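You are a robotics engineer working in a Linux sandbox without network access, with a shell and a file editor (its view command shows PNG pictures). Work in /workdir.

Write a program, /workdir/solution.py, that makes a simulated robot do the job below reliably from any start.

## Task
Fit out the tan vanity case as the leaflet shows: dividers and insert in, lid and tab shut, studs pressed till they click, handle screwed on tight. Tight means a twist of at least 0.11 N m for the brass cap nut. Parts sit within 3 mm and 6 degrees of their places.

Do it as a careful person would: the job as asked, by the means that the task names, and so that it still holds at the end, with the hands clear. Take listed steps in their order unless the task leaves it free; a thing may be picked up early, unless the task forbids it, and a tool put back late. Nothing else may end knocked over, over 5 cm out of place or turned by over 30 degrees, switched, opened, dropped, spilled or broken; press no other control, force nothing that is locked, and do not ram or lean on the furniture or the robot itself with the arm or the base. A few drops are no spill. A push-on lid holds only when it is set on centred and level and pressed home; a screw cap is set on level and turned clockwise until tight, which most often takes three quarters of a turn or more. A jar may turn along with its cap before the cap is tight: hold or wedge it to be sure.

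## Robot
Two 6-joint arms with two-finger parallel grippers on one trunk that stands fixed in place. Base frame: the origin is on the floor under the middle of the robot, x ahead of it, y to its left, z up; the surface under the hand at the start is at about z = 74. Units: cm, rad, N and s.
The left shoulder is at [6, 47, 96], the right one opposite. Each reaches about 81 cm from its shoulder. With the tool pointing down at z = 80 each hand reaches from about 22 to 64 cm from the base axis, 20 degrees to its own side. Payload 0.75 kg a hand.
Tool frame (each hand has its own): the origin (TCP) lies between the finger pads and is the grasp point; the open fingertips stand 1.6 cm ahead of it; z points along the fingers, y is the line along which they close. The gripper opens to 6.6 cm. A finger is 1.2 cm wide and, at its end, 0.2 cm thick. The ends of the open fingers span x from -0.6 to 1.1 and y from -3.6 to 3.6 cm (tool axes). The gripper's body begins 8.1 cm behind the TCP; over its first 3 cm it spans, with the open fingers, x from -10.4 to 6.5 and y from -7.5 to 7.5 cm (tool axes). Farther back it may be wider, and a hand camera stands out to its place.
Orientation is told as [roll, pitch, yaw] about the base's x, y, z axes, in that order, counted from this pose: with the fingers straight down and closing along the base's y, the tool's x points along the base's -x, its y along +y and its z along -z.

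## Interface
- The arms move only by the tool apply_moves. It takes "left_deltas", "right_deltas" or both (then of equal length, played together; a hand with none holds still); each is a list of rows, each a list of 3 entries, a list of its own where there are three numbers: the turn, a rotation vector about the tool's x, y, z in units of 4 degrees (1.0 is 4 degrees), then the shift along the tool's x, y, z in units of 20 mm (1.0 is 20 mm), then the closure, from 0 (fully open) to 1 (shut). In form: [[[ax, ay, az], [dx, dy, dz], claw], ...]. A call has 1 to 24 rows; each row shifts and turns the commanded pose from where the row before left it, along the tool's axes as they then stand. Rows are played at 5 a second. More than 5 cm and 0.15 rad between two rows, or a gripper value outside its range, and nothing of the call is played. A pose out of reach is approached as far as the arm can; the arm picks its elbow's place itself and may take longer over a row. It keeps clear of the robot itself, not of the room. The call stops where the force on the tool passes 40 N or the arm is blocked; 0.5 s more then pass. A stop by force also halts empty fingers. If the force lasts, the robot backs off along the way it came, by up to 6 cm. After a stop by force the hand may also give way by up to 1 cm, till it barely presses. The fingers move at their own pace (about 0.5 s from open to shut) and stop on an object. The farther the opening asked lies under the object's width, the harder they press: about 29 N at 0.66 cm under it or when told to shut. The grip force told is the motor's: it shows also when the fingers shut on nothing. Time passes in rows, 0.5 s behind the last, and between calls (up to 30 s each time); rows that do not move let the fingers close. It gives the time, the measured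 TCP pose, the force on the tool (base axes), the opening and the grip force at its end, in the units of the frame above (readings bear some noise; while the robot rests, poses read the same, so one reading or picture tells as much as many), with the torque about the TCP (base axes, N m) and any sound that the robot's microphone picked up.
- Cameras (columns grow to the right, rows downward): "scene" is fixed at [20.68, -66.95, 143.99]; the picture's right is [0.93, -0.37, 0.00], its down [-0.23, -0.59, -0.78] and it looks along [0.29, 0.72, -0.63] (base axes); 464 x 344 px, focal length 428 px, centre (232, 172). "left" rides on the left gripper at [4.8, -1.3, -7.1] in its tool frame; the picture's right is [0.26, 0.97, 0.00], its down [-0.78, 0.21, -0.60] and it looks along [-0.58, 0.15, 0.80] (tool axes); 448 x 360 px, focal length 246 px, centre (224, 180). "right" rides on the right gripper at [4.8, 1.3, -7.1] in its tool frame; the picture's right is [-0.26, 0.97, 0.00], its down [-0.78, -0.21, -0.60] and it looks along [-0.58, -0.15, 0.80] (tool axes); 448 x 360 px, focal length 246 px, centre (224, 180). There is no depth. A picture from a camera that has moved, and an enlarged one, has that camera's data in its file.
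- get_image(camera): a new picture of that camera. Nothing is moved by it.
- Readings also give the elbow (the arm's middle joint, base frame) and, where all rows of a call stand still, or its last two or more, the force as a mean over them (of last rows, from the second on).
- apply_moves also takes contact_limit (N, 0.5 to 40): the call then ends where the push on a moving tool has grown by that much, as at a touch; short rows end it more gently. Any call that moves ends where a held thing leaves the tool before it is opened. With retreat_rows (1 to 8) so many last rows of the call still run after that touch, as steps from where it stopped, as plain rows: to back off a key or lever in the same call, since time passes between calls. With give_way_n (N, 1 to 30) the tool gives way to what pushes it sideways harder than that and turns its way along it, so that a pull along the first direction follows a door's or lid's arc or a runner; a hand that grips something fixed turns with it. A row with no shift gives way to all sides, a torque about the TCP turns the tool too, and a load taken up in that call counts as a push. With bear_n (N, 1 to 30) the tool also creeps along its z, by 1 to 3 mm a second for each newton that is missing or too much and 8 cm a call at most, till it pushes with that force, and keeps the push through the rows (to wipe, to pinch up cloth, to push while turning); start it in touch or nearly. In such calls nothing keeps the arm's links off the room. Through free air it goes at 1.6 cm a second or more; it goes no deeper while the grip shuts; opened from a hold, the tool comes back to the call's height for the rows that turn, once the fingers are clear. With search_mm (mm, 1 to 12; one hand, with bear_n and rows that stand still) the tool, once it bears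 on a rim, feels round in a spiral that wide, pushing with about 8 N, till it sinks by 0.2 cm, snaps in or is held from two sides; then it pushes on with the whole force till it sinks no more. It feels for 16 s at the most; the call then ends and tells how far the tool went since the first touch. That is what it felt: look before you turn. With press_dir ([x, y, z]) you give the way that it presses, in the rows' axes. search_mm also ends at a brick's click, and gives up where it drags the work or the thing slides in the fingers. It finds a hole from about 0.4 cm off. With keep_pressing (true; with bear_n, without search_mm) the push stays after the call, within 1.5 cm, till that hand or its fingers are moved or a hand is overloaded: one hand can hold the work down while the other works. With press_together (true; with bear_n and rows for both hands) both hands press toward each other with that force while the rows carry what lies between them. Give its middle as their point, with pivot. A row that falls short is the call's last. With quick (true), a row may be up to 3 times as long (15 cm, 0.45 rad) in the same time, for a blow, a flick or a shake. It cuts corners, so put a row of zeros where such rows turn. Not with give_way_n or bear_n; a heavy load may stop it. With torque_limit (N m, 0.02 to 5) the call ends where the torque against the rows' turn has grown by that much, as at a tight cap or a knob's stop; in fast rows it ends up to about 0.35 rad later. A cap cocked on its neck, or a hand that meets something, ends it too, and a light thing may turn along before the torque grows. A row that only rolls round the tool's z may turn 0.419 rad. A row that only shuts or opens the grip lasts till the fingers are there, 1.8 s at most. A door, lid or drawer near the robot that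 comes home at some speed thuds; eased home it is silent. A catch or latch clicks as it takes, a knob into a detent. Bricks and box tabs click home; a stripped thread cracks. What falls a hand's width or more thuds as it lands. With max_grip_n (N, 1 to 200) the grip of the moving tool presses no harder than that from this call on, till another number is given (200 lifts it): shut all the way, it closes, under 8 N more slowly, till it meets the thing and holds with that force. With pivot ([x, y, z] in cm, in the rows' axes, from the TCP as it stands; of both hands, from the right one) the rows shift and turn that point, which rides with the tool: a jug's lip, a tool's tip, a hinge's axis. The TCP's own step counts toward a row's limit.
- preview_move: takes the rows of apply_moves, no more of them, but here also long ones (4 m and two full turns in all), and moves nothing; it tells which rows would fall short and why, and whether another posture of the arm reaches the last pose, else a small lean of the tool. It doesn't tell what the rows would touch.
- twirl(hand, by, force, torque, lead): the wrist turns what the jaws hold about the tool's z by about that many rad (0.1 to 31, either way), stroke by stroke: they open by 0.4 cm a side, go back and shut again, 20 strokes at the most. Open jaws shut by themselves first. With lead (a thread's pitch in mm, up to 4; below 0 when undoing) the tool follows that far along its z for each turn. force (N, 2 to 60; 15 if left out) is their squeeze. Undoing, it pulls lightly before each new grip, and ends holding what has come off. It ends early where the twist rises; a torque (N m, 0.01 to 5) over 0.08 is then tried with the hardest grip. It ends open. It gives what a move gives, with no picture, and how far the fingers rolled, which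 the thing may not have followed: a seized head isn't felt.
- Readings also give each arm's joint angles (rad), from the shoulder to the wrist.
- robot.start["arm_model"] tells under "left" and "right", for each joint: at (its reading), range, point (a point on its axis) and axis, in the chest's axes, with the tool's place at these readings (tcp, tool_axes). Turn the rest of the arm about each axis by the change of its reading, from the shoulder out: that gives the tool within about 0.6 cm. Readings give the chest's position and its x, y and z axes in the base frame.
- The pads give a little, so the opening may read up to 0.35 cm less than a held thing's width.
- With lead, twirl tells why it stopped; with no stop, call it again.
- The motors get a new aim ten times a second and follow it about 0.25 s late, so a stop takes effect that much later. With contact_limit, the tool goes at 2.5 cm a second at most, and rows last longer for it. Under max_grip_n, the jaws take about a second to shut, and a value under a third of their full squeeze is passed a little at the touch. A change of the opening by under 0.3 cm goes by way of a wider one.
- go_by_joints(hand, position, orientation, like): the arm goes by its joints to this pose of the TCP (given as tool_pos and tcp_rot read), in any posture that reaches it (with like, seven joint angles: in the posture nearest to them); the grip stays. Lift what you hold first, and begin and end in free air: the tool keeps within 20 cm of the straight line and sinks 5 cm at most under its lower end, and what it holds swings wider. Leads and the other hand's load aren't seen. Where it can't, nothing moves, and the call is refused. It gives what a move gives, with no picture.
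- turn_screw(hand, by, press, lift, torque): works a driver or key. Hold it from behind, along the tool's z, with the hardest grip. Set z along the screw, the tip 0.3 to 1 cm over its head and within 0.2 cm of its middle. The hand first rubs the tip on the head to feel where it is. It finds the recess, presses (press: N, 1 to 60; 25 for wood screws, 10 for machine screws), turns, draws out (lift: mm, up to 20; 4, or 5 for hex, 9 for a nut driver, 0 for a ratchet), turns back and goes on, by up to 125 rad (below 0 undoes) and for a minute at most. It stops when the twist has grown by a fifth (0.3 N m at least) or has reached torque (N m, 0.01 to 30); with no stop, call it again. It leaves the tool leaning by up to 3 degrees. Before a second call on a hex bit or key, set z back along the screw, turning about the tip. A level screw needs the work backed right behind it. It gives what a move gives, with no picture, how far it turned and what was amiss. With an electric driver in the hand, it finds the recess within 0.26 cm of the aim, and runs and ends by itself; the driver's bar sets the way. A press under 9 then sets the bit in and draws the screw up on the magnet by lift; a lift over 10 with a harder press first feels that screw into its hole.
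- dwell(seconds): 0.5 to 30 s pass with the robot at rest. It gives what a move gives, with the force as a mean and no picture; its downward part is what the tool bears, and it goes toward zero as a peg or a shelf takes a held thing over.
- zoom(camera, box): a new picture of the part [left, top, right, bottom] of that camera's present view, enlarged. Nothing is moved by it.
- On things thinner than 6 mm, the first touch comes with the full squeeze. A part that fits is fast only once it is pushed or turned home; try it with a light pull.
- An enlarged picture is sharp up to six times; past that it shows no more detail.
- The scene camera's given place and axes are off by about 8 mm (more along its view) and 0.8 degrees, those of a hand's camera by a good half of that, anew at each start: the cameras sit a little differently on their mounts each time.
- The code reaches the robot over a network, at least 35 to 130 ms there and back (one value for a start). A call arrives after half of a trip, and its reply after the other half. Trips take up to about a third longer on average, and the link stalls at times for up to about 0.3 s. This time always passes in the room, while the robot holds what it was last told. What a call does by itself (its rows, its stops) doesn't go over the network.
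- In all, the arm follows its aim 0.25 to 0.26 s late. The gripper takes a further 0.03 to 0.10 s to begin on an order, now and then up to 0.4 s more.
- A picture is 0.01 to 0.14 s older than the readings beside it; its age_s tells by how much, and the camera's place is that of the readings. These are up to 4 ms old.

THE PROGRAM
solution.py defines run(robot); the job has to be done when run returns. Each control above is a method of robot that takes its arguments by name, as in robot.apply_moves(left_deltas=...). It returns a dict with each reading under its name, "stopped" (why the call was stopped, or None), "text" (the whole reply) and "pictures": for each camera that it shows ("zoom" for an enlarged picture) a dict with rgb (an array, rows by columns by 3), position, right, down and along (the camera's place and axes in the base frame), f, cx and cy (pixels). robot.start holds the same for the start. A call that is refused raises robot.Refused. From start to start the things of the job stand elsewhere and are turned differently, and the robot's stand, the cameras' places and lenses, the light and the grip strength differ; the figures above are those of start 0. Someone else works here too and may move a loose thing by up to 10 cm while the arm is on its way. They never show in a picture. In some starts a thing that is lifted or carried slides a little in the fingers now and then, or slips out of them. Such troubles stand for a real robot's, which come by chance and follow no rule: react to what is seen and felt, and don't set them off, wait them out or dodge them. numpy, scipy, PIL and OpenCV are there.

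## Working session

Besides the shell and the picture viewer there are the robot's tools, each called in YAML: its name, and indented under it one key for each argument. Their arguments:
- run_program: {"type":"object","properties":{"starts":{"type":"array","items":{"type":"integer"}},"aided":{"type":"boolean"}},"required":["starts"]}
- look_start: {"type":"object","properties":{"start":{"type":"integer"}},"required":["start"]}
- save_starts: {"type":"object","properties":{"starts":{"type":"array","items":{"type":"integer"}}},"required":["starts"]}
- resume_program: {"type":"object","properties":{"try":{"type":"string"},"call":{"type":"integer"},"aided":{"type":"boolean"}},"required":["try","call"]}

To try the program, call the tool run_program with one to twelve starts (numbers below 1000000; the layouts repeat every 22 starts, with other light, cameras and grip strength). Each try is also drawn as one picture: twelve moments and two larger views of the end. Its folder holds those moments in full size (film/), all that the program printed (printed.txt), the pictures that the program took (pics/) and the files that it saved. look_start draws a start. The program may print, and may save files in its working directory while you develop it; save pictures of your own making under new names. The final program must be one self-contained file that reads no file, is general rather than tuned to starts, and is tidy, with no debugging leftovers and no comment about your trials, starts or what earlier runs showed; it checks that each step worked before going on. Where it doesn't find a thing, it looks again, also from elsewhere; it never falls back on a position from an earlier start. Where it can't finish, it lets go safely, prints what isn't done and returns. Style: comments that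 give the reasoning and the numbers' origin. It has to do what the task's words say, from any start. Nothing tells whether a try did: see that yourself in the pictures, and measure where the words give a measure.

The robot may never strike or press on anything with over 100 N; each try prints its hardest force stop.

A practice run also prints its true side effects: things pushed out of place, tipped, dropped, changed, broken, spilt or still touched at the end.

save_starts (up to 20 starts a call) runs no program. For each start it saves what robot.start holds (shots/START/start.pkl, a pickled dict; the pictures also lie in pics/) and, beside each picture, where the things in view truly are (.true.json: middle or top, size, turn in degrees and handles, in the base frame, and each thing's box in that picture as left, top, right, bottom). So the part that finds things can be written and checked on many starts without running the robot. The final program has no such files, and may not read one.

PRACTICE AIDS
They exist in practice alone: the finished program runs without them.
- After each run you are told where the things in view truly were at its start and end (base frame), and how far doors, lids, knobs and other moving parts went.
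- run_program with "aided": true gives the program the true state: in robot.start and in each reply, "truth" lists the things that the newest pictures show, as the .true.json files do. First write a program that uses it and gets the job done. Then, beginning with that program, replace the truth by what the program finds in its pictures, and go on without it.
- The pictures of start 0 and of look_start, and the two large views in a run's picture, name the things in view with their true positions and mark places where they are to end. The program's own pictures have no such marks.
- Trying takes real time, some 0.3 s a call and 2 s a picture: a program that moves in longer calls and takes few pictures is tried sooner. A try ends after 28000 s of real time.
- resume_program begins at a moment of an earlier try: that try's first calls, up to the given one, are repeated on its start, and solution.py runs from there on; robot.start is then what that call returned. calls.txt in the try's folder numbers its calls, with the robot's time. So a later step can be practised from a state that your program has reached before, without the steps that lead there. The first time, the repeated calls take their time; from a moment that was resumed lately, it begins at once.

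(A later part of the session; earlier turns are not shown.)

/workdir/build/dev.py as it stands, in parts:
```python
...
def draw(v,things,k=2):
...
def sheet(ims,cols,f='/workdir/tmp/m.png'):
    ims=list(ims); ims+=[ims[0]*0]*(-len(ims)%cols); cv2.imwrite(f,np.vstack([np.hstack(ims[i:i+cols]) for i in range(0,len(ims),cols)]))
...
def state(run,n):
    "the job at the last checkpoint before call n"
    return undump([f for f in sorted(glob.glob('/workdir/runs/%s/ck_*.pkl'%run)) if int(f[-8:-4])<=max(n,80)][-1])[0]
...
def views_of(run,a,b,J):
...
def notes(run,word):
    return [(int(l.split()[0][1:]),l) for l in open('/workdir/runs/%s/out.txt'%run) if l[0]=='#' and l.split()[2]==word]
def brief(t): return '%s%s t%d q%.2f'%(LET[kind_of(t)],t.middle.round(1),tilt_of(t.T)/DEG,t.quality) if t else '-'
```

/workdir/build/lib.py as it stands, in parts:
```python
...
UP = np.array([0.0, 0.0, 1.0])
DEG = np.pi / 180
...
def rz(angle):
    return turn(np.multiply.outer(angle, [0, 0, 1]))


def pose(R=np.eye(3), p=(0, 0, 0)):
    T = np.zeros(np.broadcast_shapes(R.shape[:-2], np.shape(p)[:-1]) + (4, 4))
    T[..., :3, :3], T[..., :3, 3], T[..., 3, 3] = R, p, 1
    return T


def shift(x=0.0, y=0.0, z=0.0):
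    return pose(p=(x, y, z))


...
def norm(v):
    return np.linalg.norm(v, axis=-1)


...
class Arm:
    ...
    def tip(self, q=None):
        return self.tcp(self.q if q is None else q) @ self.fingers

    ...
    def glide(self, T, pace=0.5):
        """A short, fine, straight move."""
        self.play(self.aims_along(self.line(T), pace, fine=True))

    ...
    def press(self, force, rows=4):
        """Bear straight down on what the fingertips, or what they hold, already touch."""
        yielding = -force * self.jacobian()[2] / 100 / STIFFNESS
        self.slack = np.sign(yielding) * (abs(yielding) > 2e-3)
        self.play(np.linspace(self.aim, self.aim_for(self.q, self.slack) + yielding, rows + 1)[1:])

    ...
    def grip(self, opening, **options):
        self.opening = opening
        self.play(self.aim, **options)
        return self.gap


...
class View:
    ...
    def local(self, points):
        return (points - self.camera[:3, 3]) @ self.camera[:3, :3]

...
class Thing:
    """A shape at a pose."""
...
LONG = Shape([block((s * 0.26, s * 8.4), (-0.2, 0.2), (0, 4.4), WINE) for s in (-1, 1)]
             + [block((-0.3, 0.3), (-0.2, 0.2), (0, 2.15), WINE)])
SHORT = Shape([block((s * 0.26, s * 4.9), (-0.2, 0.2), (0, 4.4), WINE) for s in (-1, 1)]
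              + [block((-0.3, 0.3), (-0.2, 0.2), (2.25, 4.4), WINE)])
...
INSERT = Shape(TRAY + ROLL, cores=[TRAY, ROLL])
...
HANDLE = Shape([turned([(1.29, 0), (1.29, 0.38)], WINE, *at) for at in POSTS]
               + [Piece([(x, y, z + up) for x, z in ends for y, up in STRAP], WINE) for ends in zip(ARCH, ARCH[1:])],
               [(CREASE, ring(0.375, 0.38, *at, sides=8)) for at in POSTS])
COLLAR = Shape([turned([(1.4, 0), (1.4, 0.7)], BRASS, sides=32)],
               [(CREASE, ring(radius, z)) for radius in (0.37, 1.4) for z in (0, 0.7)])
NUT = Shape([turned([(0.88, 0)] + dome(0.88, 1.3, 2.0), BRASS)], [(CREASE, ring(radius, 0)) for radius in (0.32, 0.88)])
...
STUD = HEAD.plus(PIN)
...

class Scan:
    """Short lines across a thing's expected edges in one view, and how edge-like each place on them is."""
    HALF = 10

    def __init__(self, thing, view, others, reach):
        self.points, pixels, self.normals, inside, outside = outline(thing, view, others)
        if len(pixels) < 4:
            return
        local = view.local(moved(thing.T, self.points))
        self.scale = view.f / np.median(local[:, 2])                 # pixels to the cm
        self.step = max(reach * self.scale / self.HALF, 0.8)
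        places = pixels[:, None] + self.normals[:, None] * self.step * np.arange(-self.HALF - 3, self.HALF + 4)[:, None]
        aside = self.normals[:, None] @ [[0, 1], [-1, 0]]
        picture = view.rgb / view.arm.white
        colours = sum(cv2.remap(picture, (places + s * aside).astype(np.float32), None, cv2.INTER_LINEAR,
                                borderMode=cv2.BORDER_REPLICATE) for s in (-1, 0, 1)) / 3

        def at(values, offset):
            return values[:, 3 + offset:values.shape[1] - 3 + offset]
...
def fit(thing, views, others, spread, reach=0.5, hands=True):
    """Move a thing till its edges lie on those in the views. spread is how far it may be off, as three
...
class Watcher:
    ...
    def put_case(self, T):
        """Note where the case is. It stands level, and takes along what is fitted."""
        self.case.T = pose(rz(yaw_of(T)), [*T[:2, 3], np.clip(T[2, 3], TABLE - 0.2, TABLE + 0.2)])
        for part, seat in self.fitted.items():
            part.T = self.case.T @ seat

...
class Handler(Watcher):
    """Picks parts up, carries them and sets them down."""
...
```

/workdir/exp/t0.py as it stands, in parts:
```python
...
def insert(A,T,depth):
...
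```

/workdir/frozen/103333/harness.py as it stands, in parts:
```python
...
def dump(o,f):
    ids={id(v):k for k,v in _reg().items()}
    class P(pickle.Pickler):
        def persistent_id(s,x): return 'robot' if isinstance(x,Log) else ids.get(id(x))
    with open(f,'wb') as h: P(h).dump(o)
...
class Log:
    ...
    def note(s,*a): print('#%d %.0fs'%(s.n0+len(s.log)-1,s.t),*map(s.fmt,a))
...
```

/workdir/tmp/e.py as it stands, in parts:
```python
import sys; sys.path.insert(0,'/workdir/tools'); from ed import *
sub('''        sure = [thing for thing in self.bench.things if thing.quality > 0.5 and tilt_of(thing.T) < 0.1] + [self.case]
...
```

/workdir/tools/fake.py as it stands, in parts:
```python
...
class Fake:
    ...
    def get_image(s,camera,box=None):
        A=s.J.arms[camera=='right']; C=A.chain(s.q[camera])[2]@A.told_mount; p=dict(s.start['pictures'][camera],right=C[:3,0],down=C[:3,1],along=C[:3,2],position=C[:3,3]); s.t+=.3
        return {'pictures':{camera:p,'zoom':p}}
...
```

```bash
cd /workdir; sed -n '/def aims_along/,$p' src/10_arm.py; grep -n "def " src/10_arm.py src/60_bench.py src/75_case.py | cut -c1-150
```

```text
    def aims_along(self, path, pace, fine=False):
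        """Aims that follow a path of joint angles at up to pace cm a row. Each joint's aim leads it by
        its play, so that the arm keeps to the path in spite of friction. A fine move also carries on
        the error that the aim has at present, and goes in even steps; others ease in and out."""
        path = densify(np.vstack([self.q, path]))
        done = np.r_[0, np.cumsum(self.strides(path) / pace + 1e-6)]
        steps = np.ones(max(round(done[-1]), 1)) if fine else np.r_[0.5, np.ones(int(done[-1])), 0.6, 0.25]
        marks = np.cumsum(steps) / steps.sum() * done[-1]
        trim = self.bounded(self.aim - self.aim_for(self.q, self.slack)) * fine
        aims, last = [], self.q
        for q in np.stack([np.interp(marks, done, joint) for joint in path.T], -1):
            moving = abs(q - last) > 1.5e-3
            self.slack, last = np.where(moving, np.sign(q - last), self.slack), np.where(moving, q, last)
            aims.append(self.aim_for(q, self.slack) + trim)
        return np.array(aims)

    def follow(self, path, pace=3.5):
        """A move through free air. The robot never tells its commanded pose, and rows only add to it. So what
        the move misses by corrects our idea of that pose: wholly if it is more than friction explains."""
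        self.play(self.aims_along(path, pace))
        miss = self.strides(np.array([self.q, path[-1]]))[0]
        self.aim = self.aim + np.clip(miss, 0.3, 1) * (self.q - path[-1])
        self.command = self.chain(self.aim)[2]
        if miss > 0.7:
            note("missed", miss, (self.q - path[-1]) * 1e3)
            self.play(self.aims_along(path[-1:], 1.0))

    def line(self, T, start=None):
        """Joint path for a straight move of the fingertips."""
        path = self.solve(between(self.tip() if start is None else start, T))
        if np.isnan(path[-1]).any():
            raise Setback("out of the %s arm's reach" % self.name)
        return path[~np.isnan(path[:, 0])]

    def glide(self, T, pace=0.5):
        """A short, fine, straight move."""
        self.play(self.aims_along(self.line(T), pace, fine=True))

    def jacobian(self):
        """Shift and turn of the fingertips, in base axes, for a radian of each joint."""
        return gap_between(self.tip(), self.tip(self.q + 1e-4 * np.eye(6))).T / 1e-4

    def nudge(self, T, rows=1):
        """A step of a few mm toward T. The shoulder moves in jerks, so it is left stuck in the middle of its
        play. The wrist has the least play and makes up for what the heavy joints leave; that tilts the tool
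        by half a degree for 2 mm."""
        weights = 1 / np.array([0.02, 0.02, 0.1, 0.02, 0.02, 0.005])
        J, miss = self.jacobian() * weights[:, None], gap_between(self.tip(), T) * weights
        need = np.linalg.lstsq(J * [1, 0, 1, 1, 1, 1], miss, rcond=None)[0]
        need = np.linalg.lstsq(J * (abs(need) > [4e-3, 1, 2.5e-3, 0, 0, 0]), miss, rcond=None)[0].clip(-0.05, 0.05)
        slack = np.where(abs(need) > 1.5e-3, np.sign(need), self.slack * [0.6, 0, 0.6, 1, 1, 1])
        aim = self.aim_for(self.q, self.slack)
        # Joints overshoot a little as they break loose, so the last few mrad are held back.
        aim += self.bounded(self.aim - aim) + need - 0.4 * need.clip(-4e-3, 4e-3) + 0.7 * (slack - self.slack) * PLAY
        aims = np.linspace(self.aim, aim, rows + 1)[np.r_[1:rows + 1, rows]]
        # The robot passes over changes under about 2 mm. So the shoulder's aim zigzags within its play,
        # which moves nothing.
        aims[:, 1] = self.aim_for(self.q, slack)[1] - 0.008 * (np.arange(rows, -1, -1) % 2)
        self.slack = slack
        self.play(aims)

    def close_in(self, T, attempt):
        """The shoulder joins in only if it is off by more than its jerks, and less readily each time."""
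        if abs(self.solve(T)[1] - self.q[1]) > 0.006 + 0.003 * attempt:
            self.glide(T, 0.3)
        else:
            self.nudge(T)

    def settle(self, T, within=0.05, tries=8):
        for attempt in range(tries):
            if norm(gap_between(self.tip(), T) * [1, 1, 0.5, 0, 0, 4]) < within * (1 + attempt / 8):
                break
            self.close_in(T, attempt)
        note("settle", attempt, gap_between(T, self.tip()) * [10, 10, 10, 57, 57, 57])

    def dip(self, T, depth):
        """From a few mm above the pose T, sink through it and on by depth. Only the shoulder turns, so the
        fingertips keep to one arc however it jerks; the wrist first sets them on the arc that meets T."""
        for attempt in range(7):
            swing = self.jacobian()[:, 1]
            height = np.clip(self.tip()[2, 3] - T[2, 3], 0.2, 0.7)
            start = shift(*swing[:3] / swing[2] * height) @ T
            if norm(gap_between(self.tip(), start) * [1, 1, 0.3, 0, 0, 3]) < 0.03 + 0.005 * attempt:
                break
            self.close_in(start, attempt + 1)
        note("dip", attempt, height, gap_between(start, self.tip()) * [10, 10, 10, 57, 57, 57])
        aim, self.slack[1] = self.aim.copy(), 1
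        aim[1] = self.aim_for(self.q, self.slack)[1] - (height + depth) / swing[2]
        self.play(np.linspace(self.aim, aim, 6)[1:])

    def press(self, force, rows=4):
        """Bear straight down on what the fingertips, or what they hold, already touch."""
        yielding = -force * self.jacobian()[2] / 100 / STIFFNESS
        self.slack = np.sign(yielding) * (abs(yielding) > 2e-3)
        self.play(np.linspace(self.aim, self.aim_for(self.q, self.slack) + yielding, rows + 1)[1:])

    def spin(self, angle, step, **options):
        """Turn the last joint alone, by step rad a row. Tells whether it went all the way."""
        count = min(int(abs(angle) / step) + 1, 24)
        units = round(angle / count / (4 * DEG), 2)
        rows = [[[0, 0, float(self.sense * units)], [0, 0, 0], 1 - self.opening / WIDEST]] * count
        self.aim[5] += count * units * 4 * DEG
        self.command = self.command @ pose(rz(self.sense * count * units * 4 * DEG))
        return self.call(rows, **options)

    def grip(self, opening, **options):
        self.opening = opening
        self.play(self.aim, **options)
        return self.gap


def densify(path, step=0.02):
    """The same joint path with no gap over step rad."""
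    parts = [np.linspace(a, b, int(abs(b - a).max() / step) + 2)[1:] for a, b in zip(path, path[1:])]
    return np.vstack([path[:1]] + parts)


def between(A, B, step=0.7):
    """Poses along the straight way from A to B."""
    spin, way = turn_vector(B[:3, :3] @ A[:3, :3].T), (B - A)[:3, 3]
    share = np.linspace(0, 1, int(max(norm(way), 12 * norm(spin)) / step) + 2)[:, None]
    return pose(turn(share * spin) @ A[:3, :3], A[:3, 3] + share * way)


def told_camera(picture):
    u, _, v = np.linalg.svd(np.c_[picture["right"], picture["down"], picture["along"]])
    return pose(u @ v, picture["position"])
src/10_arm.py:18:    def __init__(self, robot, name):
src/10_arm.py:38:    def chain(self, q):
src/10_arm.py:47:    def unchain(self, T):
src/10_arm.py:62:    def flex(self, q):
src/10_arm.py:70:    def tcp(self, q):
src/10_arm.py:73:    def tip(self, q=None):
src/10_arm.py:76:    def solve(self, T):
src/10_arm.py:85:    def blend(self, q, T, joint_error, angle_error):
src/10_arm.py:92:    def read(self, reply):
src/10_arm.py:100:    def reach(self, q):
src/10_arm.py:103:    def aim_for(self, q, slack):
src/10_arm.py:109:    def resync(self):
src/10_arm.py:113:    def strides(self, path):
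src/10_arm.py:119:    def rows(self, aims):
src/10_arm.py:130:    def call(self, rows, **options):
src/10_arm.py:141:    def send(self, aims, **options):
src/10_arm.py:148:    def play(self, aims, **options):
src/10_arm.py:153:    def bounded(error):
src/10_arm.py:158:    def aims_along(self, path, pace, fine=False):
src/10_arm.py:174:    def follow(self, path, pace=3.5):
src/10_arm.py:185:    def line(self, T, start=None):
src/10_arm.py:192:    def glide(self, T, pace=0.5):
src/10_arm.py:196:    def jacobian(self):
src/10_arm.py:200:    def nudge(self, T, rows=1):
src/10_arm.py:219:    def close_in(self, T, attempt):
src/10_arm.py:226:    def settle(self, T, within=0.05, tries=8):
src/10_arm.py:233:    def dip(self, T, depth):
src/10_arm.py:248:    def press(self, force, rows=4):
src/10_arm.py:254:    def spin(self, angle, step, **options):
src/10_arm.py:263:    def grip(self, opening, **options):
src/10_arm.py:269:def densify(path, step=0.02):
src/10_arm.py:275:def between(A, B, step=0.7):
src/10_arm.py:282:def told_camera(picture):
src/60_bench.py:5:def clutter(views, known, spots):
src/60_bench.py:7:    def judge(flat, darkest):
src/60_bench.py:8:        def blocked(colours, expected):
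src/60_bench.py:17:    def closed(values, size):
src/60_bench.py:56:def hand_skin(opening):
src/60_bench.py:61:def from_robot(points):
src/60_bench.py:71:    def __init__(self):
src/60_bench.py:74:    def chart(self, views, spots):
src/60_bench.py:80:    def others(self, *things):
src/60_bench.py:83:    def height(self, points):
src/60_bench.py:86:    def bareness(self, points):
src/60_bench.py:90:    def distance(self, points, things):
src/60_bench.py:98:    def clearances(self, arm, q, opening, things):
src/60_bench.py:107:    def effort(self, arm, T, opening, things):
src/60_bench.py:118:    def route(self, arm, goal):
src/60_bench.py:123:        def gaps(path):
src/60_bench.py:130:        def length(a, b):             # roughly in cm
src/60_bench.py:133:        def price(a, b):
src/60_bench.py:156:    def go(self, arm, T):
src/60_bench.py:162:    def inspect(self, arm, thing, count=2, width=None):
src/60_bench.py:198:def strain(q):
src/75_case.py:20:def lid_arcs(lid=LID_OPEN, tab=TAB_OPEN):
src/75_case.py:30:def tab_sweeps():
src/75_case.py:49:    def awkwardness(self, T, margin=0.8):
src/75_case.py:61:    def hemming(self, T):
src/75_case.py:70:    def barring(self, part, T):
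src/75_case.py:82:    def case_move(self, worth):
src/75_case.py:124:    def burden(self, T, G):
src/75_case.py:129:    def case_way(self, goal, G):
src/75_case.py:161:    def bring_case(self, worth):
src/75_case.py:176:    def carry_case(self, G, width, drag, carry):
src/75_case.py:197:    def lower_case(self):
src/75_case.py:208:    def release_case(self):
src/75_case.py:213:    def easiest(self, ways, opening, things):
src/75_case.py:224:    def read_case(self):
src/75_case.py:241:        def swung(shape, base, hinge, angles):
src/75_case.py:255:    def shut_lid(self, again):
src/75_case.py:284:    def shut_tab(self, again):
```

```bash
cd /workdir; cat >> build/harness.py <<'E'

def watch_release(J):
    "open and draw back in steps, with pictures from the scene camera"
    def let_go(self,arm):
        part=arm.load; L=arm.robot; p=L.start['pictures']['scene']; d=part.middle-p['position']; u=np.array([d@p['right'],d@p['down']])/(d@p['along'])*p['f']+[p['cx'],p['cy']]
        def look(tag):
            L.zoom(camera='scene',box=[int(x) for x in np.r_[u-[48,30],u+[48,42]]]); L.get_image(camera=arm.name); L.note(tag,arm.gap,arm.tip()[:3,3],arm.tip()[:3,2],arm.reply[arm.name+'_force'],part)
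        part.T,arm.load=arm.tip()@arm.hold,None
        look('down'); arm.press(0,2); look('eased')
        for o in (1.0,2.0,3.0,4.0): arm.grip(o); look('open')
        for _ in range(3): arm.glide(arm.tip()@shift(z=-1.2),0.7); look('back')
        raise SystemError
    lib.Handler.let_go=let_go
E
tools/dev "tries=1,go_on=False,ck='044_start65/ck_0496.pkl',last=13,pre=harness.watch_release"
```

```text
/workdir/frozen/112305
```

resume_program:
  try: "044_start65"
  call: 496
  aided: true

```text
start 65: the program ran to its end; ended at 878 s after 47 calls; force stops 0; side effects: none; picture: runs/045_start65/film.png
truly, at the start (base frame, cm): tan vanity case middle [57.2, 23.0, 77.9], turned 88.0 degrees; long divider middle [41.9, 42.9, 76.8], turned 25.0 degrees; short divider middle [43.7, 38.9, 76.8], turned 25.0 degrees; cream jewellery insert middle [42.0, 21.3, 75.3], turned 84.0 degrees; leather handle middle [63.5, 3.6, 75.5], turned -117.0 degrees; brass handle collar middle [44.8, -13.6, 74.3], turned -27.0 degrees; brass handle collar middle [39.0, -12.1, 74.3], turned -13.0 degrees; brass cap nut middle [32.9, 20.1, 75.0], turned -156.0 degrees; brass cap nut middle [26.5, 0.0, 74.9], turned -86.0 degrees; closing tab middle [48.0, 23.4, 94.7], turned to 85.0 degrees (shut 0.0, open 100.0); vanity case lid middle [49.7, 23.3, 87.1], turned to 102.0 degrees (shut 0.0, open 102.0); fittings board middle [38.0, -2.1, 74.5], turned -84.0 degrees; roller cheek middle [43.5, -23.5, 76.3], turned -90.0 degrees; divider stand middle [42.8, 40.9, 75.0], turned -65.0 degrees; white paint trough middle [28.7, -29.5, 75.5], turned -90.0 degrees; brass bearing middle [52.5, -23.5, 74.8], turned -90.0 degrees
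truly, at the end (base frame, cm): tan vanity case middle [47.6, 27.3, 77.9], turned -156.0 degrees; leather handle middle [30.6, 12.9, 75.5], turned -33.0 degrees; brass handle collar middle [42.1, 24.7, 83.6], turned -75.0 degrees; brass handle collar middle [53.1, 29.7, 83.6], turned 1.0 degrees; brass cap nut middle [32.9, 20.1, 75.0], turned -156.0 degrees; brass corner stud middle [42.5, 20.5, 83.5], turned -20.0 degrees; brass corner stud middle [39.1, 27.9, 83.5], turned -113.0 degrees; fittings board middle [38.0, -2.1, 74.5], turned -84.0 degrees; vanity case lid middle [47.6, 27.3, 82.5], turned to -0.0 degrees (shut 0.0, open 102.0); trough lid middle [27.5, -40.8, 75.2], turned -90.0 degrees; white paint trough middle [28.7, -29.5, 75.5], turned -90.0 degrees; roller base middle [41.2, -43.0, 78.0], turned -90.0 degrees; roller cheek middle [43.5, -30.5, 76.3], turned -90.0 degrees; black bearing keeper middle [34.5, -56.8, 75.8], turned -90.0 degrees; divider stand middle [42.8, 40.9, 75.0], turned -65.0 degrees; red thumb nut middle [26.0, -56.5, 74.7], turned -90.0 degrees
truly, parts that move: closing tab turns from 0 (shut) to 100 (open) degrees: 85 at the start, 0 to 100 on the way, 0 at the end; vanity case lid turns from 0 (shut) to 102 (open) degrees: 102 at the start, -0 to 102 on the way, -0 at the end
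```

```bash
cd /workdir; tools/o 045_start65 | head -24; python - <<'E'
import cv2,glob,numpy as np
fs=sorted(glob.glob('/workdir/runs/045_start65/pics/*zoom*.png'))[-9:]
ims=[cv2.resize(cv2.imread(f),(448,336)) for f in fs]
cv2.imwrite('/workdir/tmp/m.png',np.vstack([np.hstack(ims[i:i+3]) for i in (0,3,6)]))
E
```

```text
#496 0s ===== 13 the handle cpu 1
#500 844s confirm 0.70 Ha[64.04 3.13 75.56] y63.1 t0 (true [63.5 3.6 75.5] y-117.0 t0)
#500 844s fetch 18.85 55.00
#500 844s relay left 16.60 [32 14 74] 0.00 55.00
#502 850s hover 0.63 [-0 0.43 0.18 0.12 -0.56 0.36] Ha[64.02 3.17 75.58] y63.5 t1 (true [63.5 3.6 75.5] y-117.0 t0)
#508 856s settle 4 [0.54 -0.24 0.62 0.22 -0.11 -0.11]
#509 857s grip 0.49
#513 865s hold [0.22 0.26 0.29 0.22 0.11 0.07] [-2.34 0.79 2.88] Ha[32.37 14.08 77.96] y153.5 t0 (true [31.1 13.7 78.2] y-29.0 t35)
#516 868s dip 2 0.42 [0.31 -0.02 0 -0.59 0.68 0.01]
#519 870s down 0.49 [32.22 14.34 76.47] [0.45 0.68 -0.58] [-3.0, 4.5, 10.1] Ha[32.08 13.84 75.69] y149.6 t1 (true [30.8 13.4 76] y-33.0 t36)
#522 871s eased 0.49 [32.25 14.34 76.48] [0.45 0.68 -0.58] [-1.1, 2.2, -0.8] Ha[32.08 13.84 75.69] y149.6 t1 (true [30.9 13.4 76] y-33.0 t36)
#525 872s open 0.99 [32.35 14.26 76.47] [0.46 0.68 -0.58] [-0.2, -3.3, -1.6] Ha[32.08 13.84 75.69] y149.6 t1 (true [30.9 13.3 75.9] y-33.0 t22)
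#528 873s open 1.97 [32.36 14.26 76.48] [0.46 0.68 -0.58] [1.0, -0.6, -1.2] Ha[32.08 13.84 75.69] y149.6 t1 (true [30.7 13 75.7] y-33.0 t11)
#531 874s open 2.98 [32.36 14.26 76.49] [0.46 0.68 -0.58] [0.4, -1.2, -2.0] Ha[32.08 13.84 75.69] y149.6 t1 (true [30.6 12.9 75.5] y-33.0 t0)
#534 875s open 3.98 [32.37 14.25 76.5] [0.46 0.68 -0.58] [0.1, -0.5, -2.6] Ha[32.08 13.84 75.69] y149.6 t1 (true [30.6 12.9 75.5] y-33.0 t0)
#537 876s back 3.98 [32.06 13.4 77.32] [0.46 0.67 -0.58] [-1.0, 4.7, 0.0] Ha[32.08 13.84 75.69] y149.6 t1 (true [30.6 12.9 75.5] y-33.0 t0)
#540 877s back 3.98 [31.47 12.6 78.07] [0.46 0.67 -0.58] [-1.6, 5.0, 0.2] Ha[32.08 13.84 75.69] y149.6 t1 (true [30.6 12.9 75.5] y-33.0 t0)
#543 878s back 3.98 [30.84 11.96 78.42] [0.46 0.68 -0.58] [-2.4, 7.4, 2.5] Ha[32.08 13.84 75.69] y149.6 t1 (true [30.6 12.9 75.5] y-33.0 t0)
Traceback (most recent call last):
 File "/workdir/frozen/112305/harness.py", line 52, in main
 try: body(L)
 ~~~~^^^
 File "/workdir/frozen/112305/harness.py", line 71, in body
 if not J.attempt(name,step,tries):
```

View /workdir/tmp/m.png

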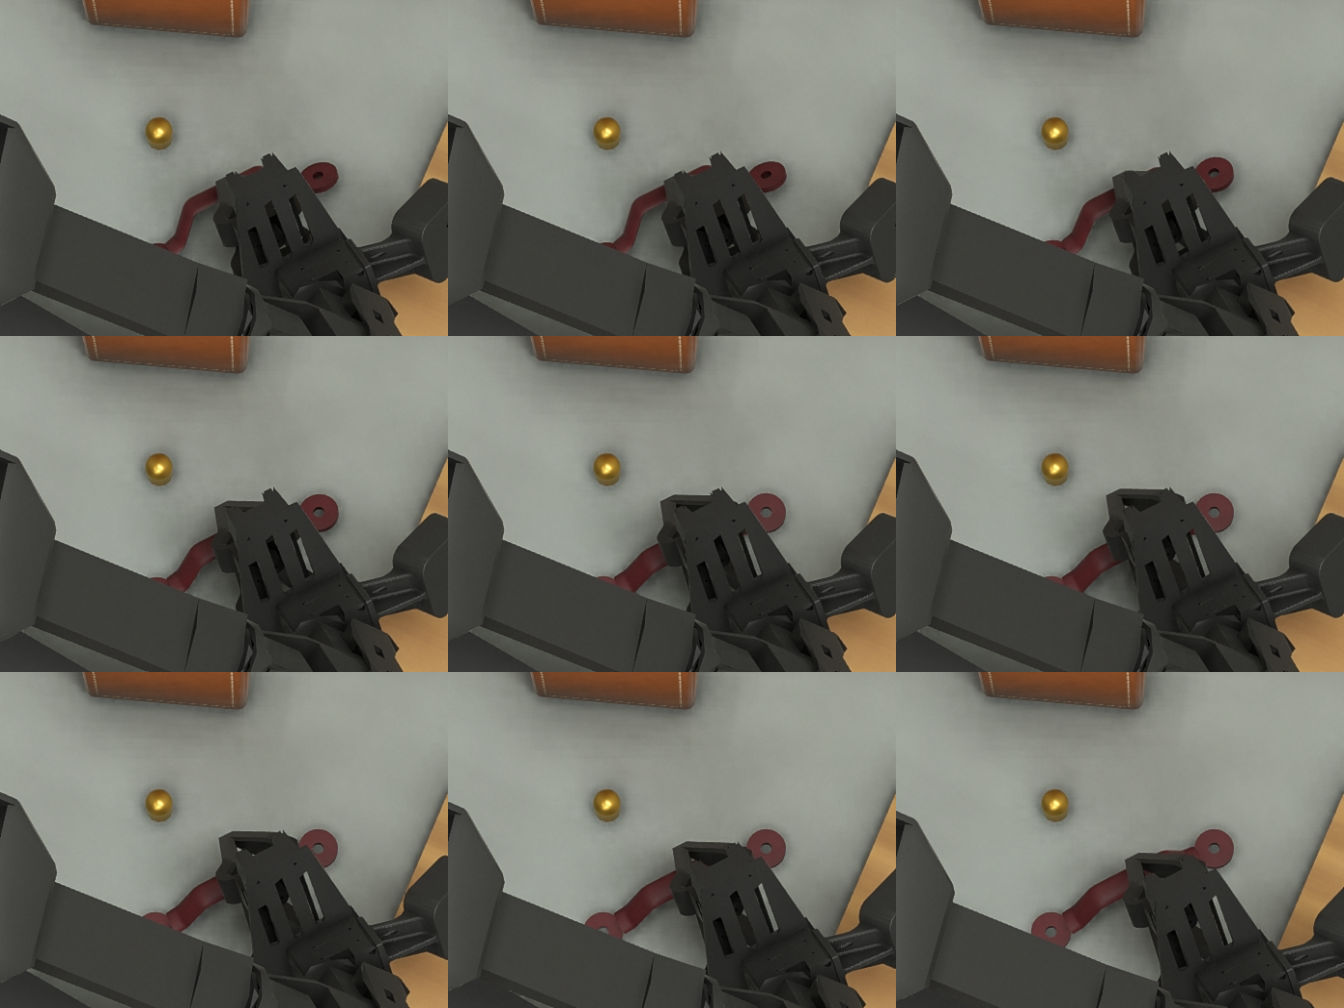

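```bash
cd /workdir; cat src/55_find.py; sed -n '/def route/,$p' src/60_bench.py
```

```text
# ---------------------------------------------------------------- finding things

ROOM = np.array([[16, -58, TABLE - 1], [78, 66, TABLE + 25]])     # the part of the table that the arms can reach
# How brass parts may lie other than upright: their tilt, and in how many directions that is tried.
TIPPED = [(STUD, 90, 8), (STUD, 165, 3), (STUD, 180, 1), (NUT, 90, 8), (NUT, 180, 1), (COLLAR, 35, 6), (COLLAR, 80, 5)]


class Votes:
    """A grid over a box of space that tells how much each cell looks like something in the views that
    show it. judge(view, colours, expected) gives each pixel's likeness and the weight of its vote;
    expected is the material of the known thing that the pixel should show."""

    def __init__(self, views, known, box, cell, judge):
        self.low, self.cell = box[0], cell
        self.places = np.stack(np.meshgrid(*[np.arange(a, b, cell) for a, b in box.T], indexing="ij"), -1)
        flat = self.places.reshape(len(self.places), -1, 3).astype(np.float32)
        total, count = np.zeros((2,) + flat.shape[:2], np.float32)
        for view in views:
            coarse = np.mgrid[1.5:view.size[0]:4, 1.5:view.size[1]:4].T
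            depth, expected = [
                np.kron(values.reshape(coarse.shape[:2]), np.ones((4, 4)))[:view.size[1], :view.size[0]] for values in
                cast(view.camera[:3, 3], view.rays(coarse).reshape(-1, 3), known + fingers_in(view))[:2]]
            like, weight = judge(view.rgb / view.arm.white, expected)
            local = cv2.transform(flat, inv(view.camera)[:3])
            pixels = local[..., :2] / np.maximum(local[..., 2:], 0.1) * view.f + view.centre.astype(np.float32)
            seen = cv2.remap(np.dstack([like, weight, np.minimum(depth, 999)]).astype(np.float32), pixels, None,
                             cv2.INTER_NEAREST)
            weight = seen[..., 1] * (np.einsum("...i,...i", local, local) < seen[..., 2] ** 2) * (local[..., 2] > 3)
            total, count = total + weight * seen[..., 0], count + weight
        self.share, self.count = [values.reshape(self.places.shape[:3]) for values in (total / (count + 0.5), count)]

    def at(self, points):
        return ndimage.map_coordinates(self.share, np.moveaxis(points - self.low, -1, 0) / self.cell, order=1)


def votes_for(shape, views, known, box, cell):
    """Votes for a shape's materials. Pixels that a known thing of such a material explains don't vote."""
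    wanted = list({piece.material for piece in shape.pieces} - {DARK})

    def judge(colours, expected):
        like = materials(colours)[..., wanted].max(2)
        return like, 1 - like * cv2.dilate(np.isin(expected, wanted).astype(np.uint8), np.ones((5, 5)))

    return Votes(views, known, box, cell, judge)


def guesses(shape, votes, tilt, tried):
    """Up to three distinct poses, with scores, at which a shape's cores are well voted for and the space round them
    is not, away from the things already tried. It lies tipped by tilt about its length; if that is None, any way but
    upside down. The search is by evolution: the better of many random poses are kept and varied by ever smaller steps."""
    chance, cell = np.random.default_rng(0), votes[0].cell
    solids = [core.layer(-0.3, 0, 60) for core in shape.cores]
    halos = [core.layer(1.2 * cell, 2 * cell + 0.05 * core.radius, 60) for core in shape.cores]

    def score(T):
        return np.mean([poll.at(moved(T, solid)).mean(-1) - 0.7 * poll.at(moved(T, halo)).mean(-1)
                        for poll, solid, halo in zip(votes, solids, halos)], 0)

    number, places = int(500 * shape.radius), votes[-1].places.reshape(-1, 3)
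    odds = votes[-1].share.ravel().astype(float) ** 6 + 1e-12
    for thing in tried:
        odds[thing.distance(places, 1.5) < 1.5] = 0
    seeds = chance.choice(places, number, p=odds / odds.sum())
    heading, spin = rz(chance.uniform(0, 7, (2, number)))
    R = heading @ (rx(np.arccos(chance.random(number))) @ spin if tilt is None else rx(tilt))
    T = pose(R, seeds) @ pose(p=-chance.choice(solids[-1], number))
    freedom = np.r_[1, 1, 1, np.array([tilt is None, tilt is None, 1]) * 1.5 / shape.radius] * cell
    scores = score(T)
    for keep, step in zip(np.geomspace(number / 10, 12, 14).astype(int), np.geomspace(2, 0.15, 14)):
        T = T[np.argsort(-scores)[:keep], None]
        change = chance.normal(size=(keep, 12, 6)) * np.linspace(0, step, 12)[:, None] * freedom
        middle = pose(p=moved(T, [shape.cores[-1].middle])[..., 0, :])
        T = middle @ twist(change) @ inv(middle) @ T
        scores = score(T)
        T, scores = T[np.arange(keep), scores.argmax(1)], scores.max(1)
    found, core = [], shape.cores[0]
    for k in np.argsort(-scores):
        if all(core.distance(moved(inv(other) @ T[k], core.corners)).max() > 1.5 * cell for _, other in found):
            found.append((scores[k], T[k]))
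    return found[:3]


def best_views(views, place, known, count=10):
    """The views that show a place largest, with nothing in front of it."""
    def shows(view):
        sight = place - view.camera[:3, 3]
        return (view.holds(view.project(place), 10) and view.local(place)[2] > 3
                and cast(view.camera[:3, 3], unit(sight[None]), known + fingers_in(view))[0][0] > norm(sight) - 1)

    return sorted(filter(shows, views), key=lambda view: view.local(place)[2] / view.f)[:count]


def find(shapes, views, known, box, tilts=(0, np.pi / 2, None)):
    """The thing of one of these shapes that best explains what the views show in a box, or None."""
    cell = 0.5 if shapes[0].radius < 11 else 0.8
    votes, best, top, tried = [votes_for(core, views, known, box, cell) for core in shapes[0].cores], None, 0, []

    def refine(thing, count, reach):
        lean = 0.02 if tilt_of(thing.T) < 0.1 else 0.15
        shown = best_views(views, thing.middle, known, count) if len(views) > count else views
        thing.quality = fit(thing, shown, known, [reach] * 3 + [lean, lean, 0.15], reach)
        return thing.quality

    for _ in range(3):                # something else of its colour may draw all the first guesses
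        before = tried[:]
        for tilt, shape in itertools.product(tilts, shapes):
            if tilt != 0 and best and best.quality > 0.62:
                break
            for score, T in guesses(shape, votes, tilt, before):
                tried.append(Thing(shape.cores[-1], T))
                if score > 0.12 and score / 2 + 0.75 > top:
                    thing = Thing(shape, T)
                    merit = refine(thing, 4, 2 * cell) + score / 2 - 0.05 * (tilt != 0)   # in doubt, it stands upright
                    if merit > top:
                        best, top = thing, merit
        if best and refine(best, 10, 1.5 * cell) > 0.4:
            break
    return best if best and best.quality > 0.25 else None


def brass_spots(views, known, box):
    """Places where something small and brassy lies, the likeliest first."""
    votes = votes_for(STUD, views, known, box, 0.5)
    blob = ndimage.gaussian_filter(votes.share, 0.8) - 0.7 * ndimage.gaussian_filter(votes.share, 3.0)
    peaks = (blob == ndimage.maximum_filter(blob, 5)) & (blob > 0.15)
    return votes.places[peaks][np.argsort(-blob[peaks])]


def identify(spot, views, known, rivals=()):
    """The brass part that best explains the views of a spot. Each kind is tried upright, and if that leaves
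    doubt, tipped in all directions. A nut or a stud's head has much the same outline any way up. Only the bore
    or the pin tells, which takes about 15 pixels to the cm."""
    def trial(shape, R):
        part, lean = Thing(shape, pose(R, spot - R @ shape.pieces[0].middle)), 0.03 if R[2, 2] > 0.99 else 0.25
        part.quality = fit(part, views[:4], known, [0.4 * shape.radius] * 3 + [lean, lean, 0.01], 0.7 * shape.radius)
        return part

    def merit(part):
        upright = tilt_of(part.T) < 0.1
        part.quality = fit(part, views, known, [0.2] * 3 + [0.03 if upright else 0.15] * 2 + [0.01], 0.3)
        # Nothing sinks into the table by more than the pictures may err, except a stud's pin.
        sunk = TABLE - moved(part.T, part.shape.pieces[0].corners)[:, 2].min()
        part.quality -= max(sunk - (0.15 if sharp else 0.4), 0) / 2
        if part.shape is STUD and sharp and not upright:
            pin = fit(Thing(PIN, part.T), views, known + [Thing(HEAD, part.T)], [0.04] * 6, 0.12)
            return part.quality + 0.8 * (pin - 0.28)    # of a pin that is there, 0.4 or more of the edges show
        return part.quality + 0.03 * upright

    sharp = any(view.f > 15 * view.local(spot)[2] for view in views)
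    best = max([trial(shape, np.eye(3)) for shape in BRASSES] + list(rivals), key=merit)
    parts = [trial(shape, rz(2 * np.pi * k / count) @ rx(tilt * DEG)) for shape, tilt, count in TIPPED
             for k in range(count) if 0.15 < best.quality < 0.55 or sharp and best.shape is shape is not COLLAR]
    return max([best] + sorted(parts, key=lambda part: -part.quality)[:5], key=merit) if parts else best


def around(place, half):
    return place + np.outer([-1, 1], half * np.ones(3))


def inside(place, box):
    return ((place > box[0]) & (place < box[1])).all()
    def route(self, arm, goal):
        """A joint path to a goal: straight if that is clear, else rising at the start and sinking at the end.
        Where neither does, as beside the open lid, branches grow at random from both ends till two can be joined."""
        things, chance = self.others(arm.load), np.random.default_rng(0)

        def gaps(path):
            least = self.clearances(arm, path, max(arm.gap, arm.opening), things)[0].min(1)
            if arm.load:
                carried = moved(arm.tip(path) @ arm.hold, arm.load.shape.skin)
                least = np.minimum(least, self.distance(carried, things).min(1))
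            return least

        def length(a, b):             # roughly in cm
            return norm((b - a) * [45, 45, 30, 20, 20, 8])

        def price(a, b):
            clear = gaps(densify(np.array([a, b]), 0.025))
            return length(a, b) * np.mean(1 + 3 * np.maximum(SAFE - clear, 0) ** 2) if clear.min() > floor else np.inf

        floor = min(0.8, gaps(np.array([arm.q, goal])).min() - 0.15)
        trees = [[(0, [arm.q])], [(0, [goal])]]         # each branch is its price and its postures
        for scatter in (0, 0.5, 1, 1, 1.5, 2):
            for tree, rise in itertools.product(trees, (0.06, 0.13, 0.22, 0.33, 0.46) + (0, 0.1, 0.3) * 8 * (scatter > 0)):
                cost, way = tree[chance.integers(len(tree)) if scatter else 0]
                stop = way[-1] + rise * LIFT + scatter * chance.normal(0, [0.1, 0.05, 0.15, 0, 0.1, 0.3])
                stop = np.clip(stop, *(arm.limits + [0.03, -0.03]).T)
                cost += price(way[-1], stop) if stop[2] > 0.5 else np.inf
                tree += [(cost, way + [stop])] * int(cost < np.inf)
            pairs = [(a + b + length(out[-1], back[-1]), a + b, out, back) for a, out in trees[0] for b, back in trees[1]]
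            pairs = [pairs[k] for k in chance.permutation(len(pairs))[:60]]
            best, lowest = None, np.inf
            for least, cost, out, back in sorted(pairs, key=lambda pair: pair[0]):
                if least < lowest and (cost := cost + price(out[-1], back[-1])) < lowest:
                    best, lowest = out + back[::-1], cost
            if best:
                return densify(np.array(best), 0.025)
        raise Setback("no clear way for the %s arm" % arm.name)

    def go(self, arm, T):
        goal = arm.solve(T)
        if np.isnan(goal).any():
            raise Setback("out of the %s arm's reach" % arm.name)
        arm.follow(self.route(arm, goal), 2.5 if arm.load else 3.5)

    def inspect(self, arm, thing, count=2, width=None):
        """Views of a thing from different sides. They show width cm, or else the thing with a margin."""
        width = width or 2 * thing.shape.radius + 9
        if not arm.load:
            arm.opening = WIDEST
        heading, slant, far = [a.ravel() for a in np.meshgrid(np.arange(0, 360, 24) * DEG,
                                                              np.array([18, 32, 46, 58]) * DEG, [1, 1.3, 1.7])]
        # The thing is sighted 20 degrees off the fingers' line, where they leave the picture free.
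        aim = (inv(arm.fingers) @ arm.mount)[:3, 3] + np.outer(far * np.clip(width, 16, 27), ry(-20 * DEG) @ UP)
        T = pose(rz(heading) @ ry(20 * DEG - slant) @ DOWN, thing.middle) @ pose(p=-aim)
        q, things = arm.solve(T), self.others(arm.load)
        cost = strain(q) / 3 + 1.5 * far + 2 * abs(slant - 0.65)
        points, sights = moved(thing.T, thing.shape.skin[:24]), np.zeros((len(T), 3))
        for k in np.flatnonzero(np.isfinite(cost)):
            camera = arm.tcp(q[k]) @ arm.mount
            rays, local = points - camera[:3, 3], moved(inv(camera), points)
            carried = [Thing(arm.load.shape, T[k] @ arm.hold)] if arm.load else []
            hand = fingers_at(T[k], arm.gap if arm.load else WIDEST) + carried
            seen = cast(camera[:3, 3], unit(rays), self.others(thing, arm.load) + hand)[0] > norm(rays) - 0.5
            seen &= (abs(local[:, :2]) < local[:, 2:] * [0.88, 0.7]).all(1)       # the picture's half sizes over f
            seen &= from_robot(np.linspace(points, camera[:3, 3], 20)).min(0) > 0.3
            room = min([self.clearances(arm, q[k:k + 1], WIDEST, things)[0].min()]
                       + [self.distance(moved(load.T, load.shape.skin), things).min() for load in carried])
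            cost[k] += 6 * (1 - seen.mean()) if room > 2 and seen.any() else np.inf
            sights[k] = unit(rays.mean(0))
        views = []
        while len(views) < count and np.isfinite(cost.min()):
            k = np.nanargmin(cost + 0.3 * abs(q - arm.q).max(1))
            self.go(arm, T[k])
            views.append(snap(arm, thing.middle, width))
            cost += 12 * np.maximum(sights @ sights[k] - 0.55, 0)
        if not views:
            raise Setback("the %s hand can't get a view there" % arm.name)
        return views


def strain(q):
    """The cost of postures with the elbow or the wrist nearly straight, or a joint near the end of its use."""
    excess = np.stack([(0.95 - q[..., 2]) / 0.3, (abs(q[..., 3]) - 1.25) / 0.2, (0.5 - q[..., 4]) / 0.25,
                       (abs(q[..., 5]) - 2.6) / 0.25])
    return np.nan_to_num((np.maximum(excess, 0) ** 2).sum(0), nan=np.inf)
```

```bash
cd /workdir; tools/o 044_start60 780 800; tools/o 044_start64 804 815; cd build; python - <<'E'
from dev import *
ims=[]
for run,a,b in (('044_start60',783,790),('044_start64',805,812)):
    J=state(run,a); V=views_of(run,a,b,J)
    n=[l for k,l in notes(run,'confirm') if a<=k<=b][0]; p=np.array(n.split('[')[1].split(']')[0].split(),float)
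    t=Thing(NUT,shift(*p-UP)); O=[o for o in J.bench.things if norm(o.middle-p)>1]
    for v in V[:3]:
        q=fit(t,[v],O,[.15,.15,.05,.01,.01,.01],.4); print(v.n,q,v.f/v.local(p)[2])
        ims.append(draw(v,[t],1))
sheet(ims,3)
E
```

```text
#782 1302s case 0.69 [-0.05 1.13 -0.14 -0.05 -0.24 -1.05] Ca[43.32 15.15 77.91] y179.4 t0
#782 1302s sits [0.27 0.27] [-0.12 0.39 0.31] 0.23 N[49.3 15.07 85.34] y89.7 t0
#782 1302s ===== 15 cap nut 2 cpu 91
#787 1314s confirm 0.35 N[47.95 -20.92 76] y0.0 t1
#787 1314s there [np.float64(0.35)] N[47.95 -20.91 76] y-0.0 t1
#806 1248s case 0.67 [0.02 2.71 -0.33 -0.04 -0.15 -1.12] Ca[43.75 16.83 78.05] y-168.7 t0
#806 1248s sits [0.32 0.29] [-0.4 0.33 -0.37] 0.62 N[49.6 17.97 85.42] y71.8 t1
#806 1248s ===== 15 cap nut 2 cpu 95
#811 1260s confirm 0.38 N[31.69 -29.05 74.79] y0.2 t1
#811 1260s there [np.float64(0.33)] N[31.69 -29.05 74.78] y0.0 t1
785 0.3426283471443848 38.27585644290912
787 0.28824735337620183 38.35168215290178
789 0.620923986134429 9.25878496412982
806 0.0 -59.594286863093835
809 0.40151630762904317 38.00214748827745
811 0.3324994881446638 38.04717305995211
```

View /workdir/tmp/m.png

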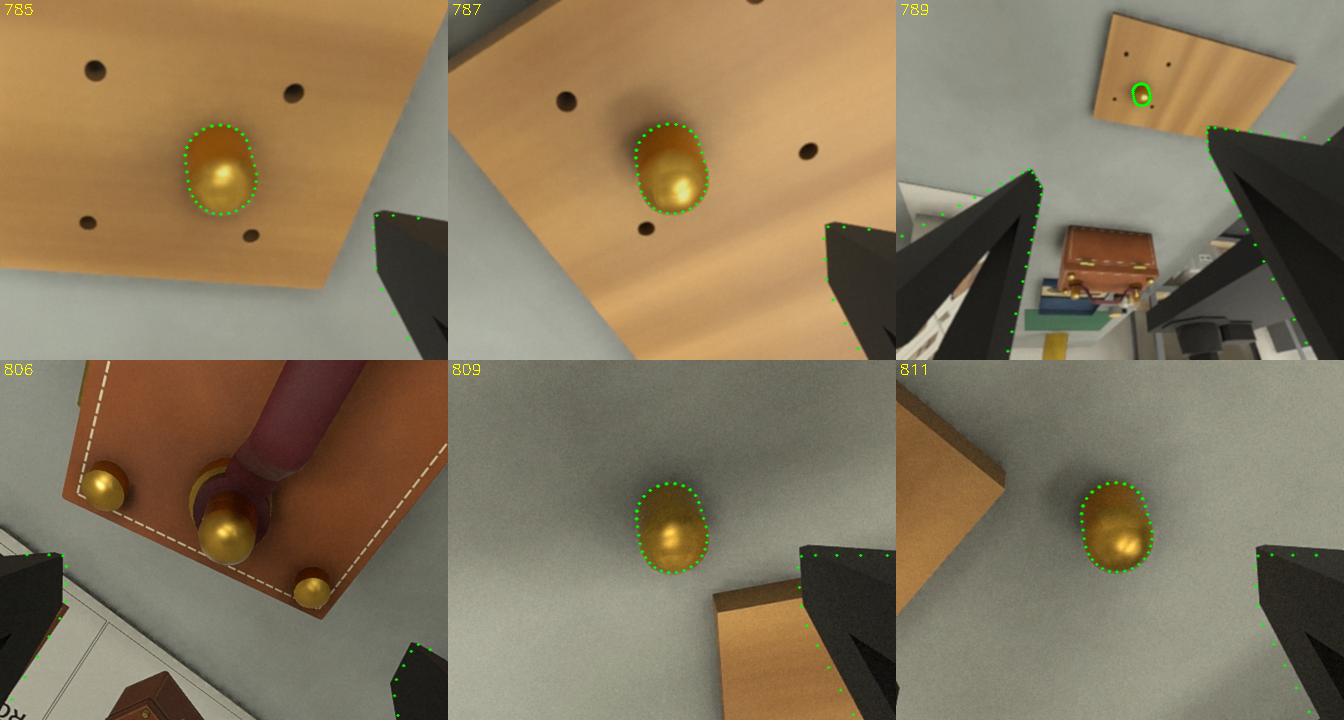

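```bash
cd /workdir; python - <<'E'
import sys; sys.path.insert(0,'/workdir/tools'); from ed import *
sub("self.step = max(reach * self.scale / self.HALF, 0.8)","self.step = max(reach * self.scale / self.HALF, np.clip(FINEST * self.scale, 0.8, COARSEST))")
sub("class Scan:","FINEST, COARSEST = 0.0, 2.0\n\n\nclass Scan:")
E
tools/mk; cd build; cat > mkset.py <<'E'
# collect close views of loose brass parts (confirm), hovers and sits from the unaided runs
from dev import *
import re
INV={'S':STUD,'N':NUT,'C':COLLAR,'Lo':LONG,'Sh':SHORT,'In':INSERT,'Ha':HANDLE}
H={'S':.85,'N':1,'C':.35,'Lo':2.2,'Sh':2.2,'In':1.3,'Ha':1.5,'Ca':3.9}
def parse(l):
    m=re.findall(r'([A-Za-z]+)\[([-\d. ]+)\] y([-\d.]+) t(\d+)',l)
    return [(k,np.array(p.split(),float),float(y),int(t)) for k,p,y,t in m]
os.makedirs('/workdir/tmp/set',exist_ok=True)
for run in sys.argv[1:]:
    out=[]; lines=[l for l in open('/workdir/runs/%s/out.txt'%run)]
    case=None
    for i,l in enumerate(lines):
        w=l.split()
        if l[0]!='#' or len(w)<4: continue
        n=int(w[0][1:])
        if w[2]=='case' and parse(l): case=parse(l)[0]
        if w[2] in ('confirm','hover','sits') and parse(l) and parse(l)[0][0] in INV:
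            J=state(run,n-1); V=views_of(run,n if w[2]=='hover' else n-5,n,J)[-2:]
            if case: J.put_case(pose(rz(case[2]*DEG),case[1]-3.9*UP))
            e=dict(run=run,n=n,what=w[2],line=l,est=parse(l)[0],views=V,things=J.bench.things,case=J.case,fitted=J.fitted)
            if w[2]=='confirm' and ' there ' in lines[i+1]: e['there']=parse(lines[i+1]); e['line2']=lines[i+1]
            for v in V: v.arm.robot=None
            out.append(e)
    dump(out,'/workdir/tmp/set/%s.pkl'%run); print(run,len(out))
E
cat ../tools/two; (python mkset.py $(cd ../runs; ls -d 044_* 033_*) > ../tmp/a.txt 2>&1 &) ; python mkset.py $(cd ../runs; ls -d 037_*) | tr '\n' ' '; sleep 20; cat ../tmp/a.txt | tr '\n' ' '; du -sh ../tmp/set; df -h /workdir | tail -1
```

```text
#!/bin/bash
cd /workdir; tools/mk; cd build; export OMP_NUM_THREADS=1 OPENBLAS_NUM_THREADS=1
K=0 python - <../tools/$1.py > ../tmp/b0 2>&1 &  K=1 python - <../tools/$1.py > ../tmp/b1 2>&1; wait; cat ../tmp/b0 ../tmp/b1
037_start44 54 037_start45 47 037_start46 50 037_start47 49 037_start48 53 037_start49 43 037_start50 37 037_start51 49 037_start52 59 037_start53 18 037_start54 7 037_start55 44 033_start12 55 033_start13 24 033_start14 48 033_start15 41 033_start16 56 033_start17 46 033_start18 40 033_start19 49 033_start20 53 033_start21 42 044_start56 53 044_start57 44 044_start58 55 044_start59 42 044_start60 67 044_start61 39 044_start62 40 044_start63 46 044_start64 63 044_start65 51 1.2G	../tmp/set
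/dev/vda        252G   11G   71G  13% /
```

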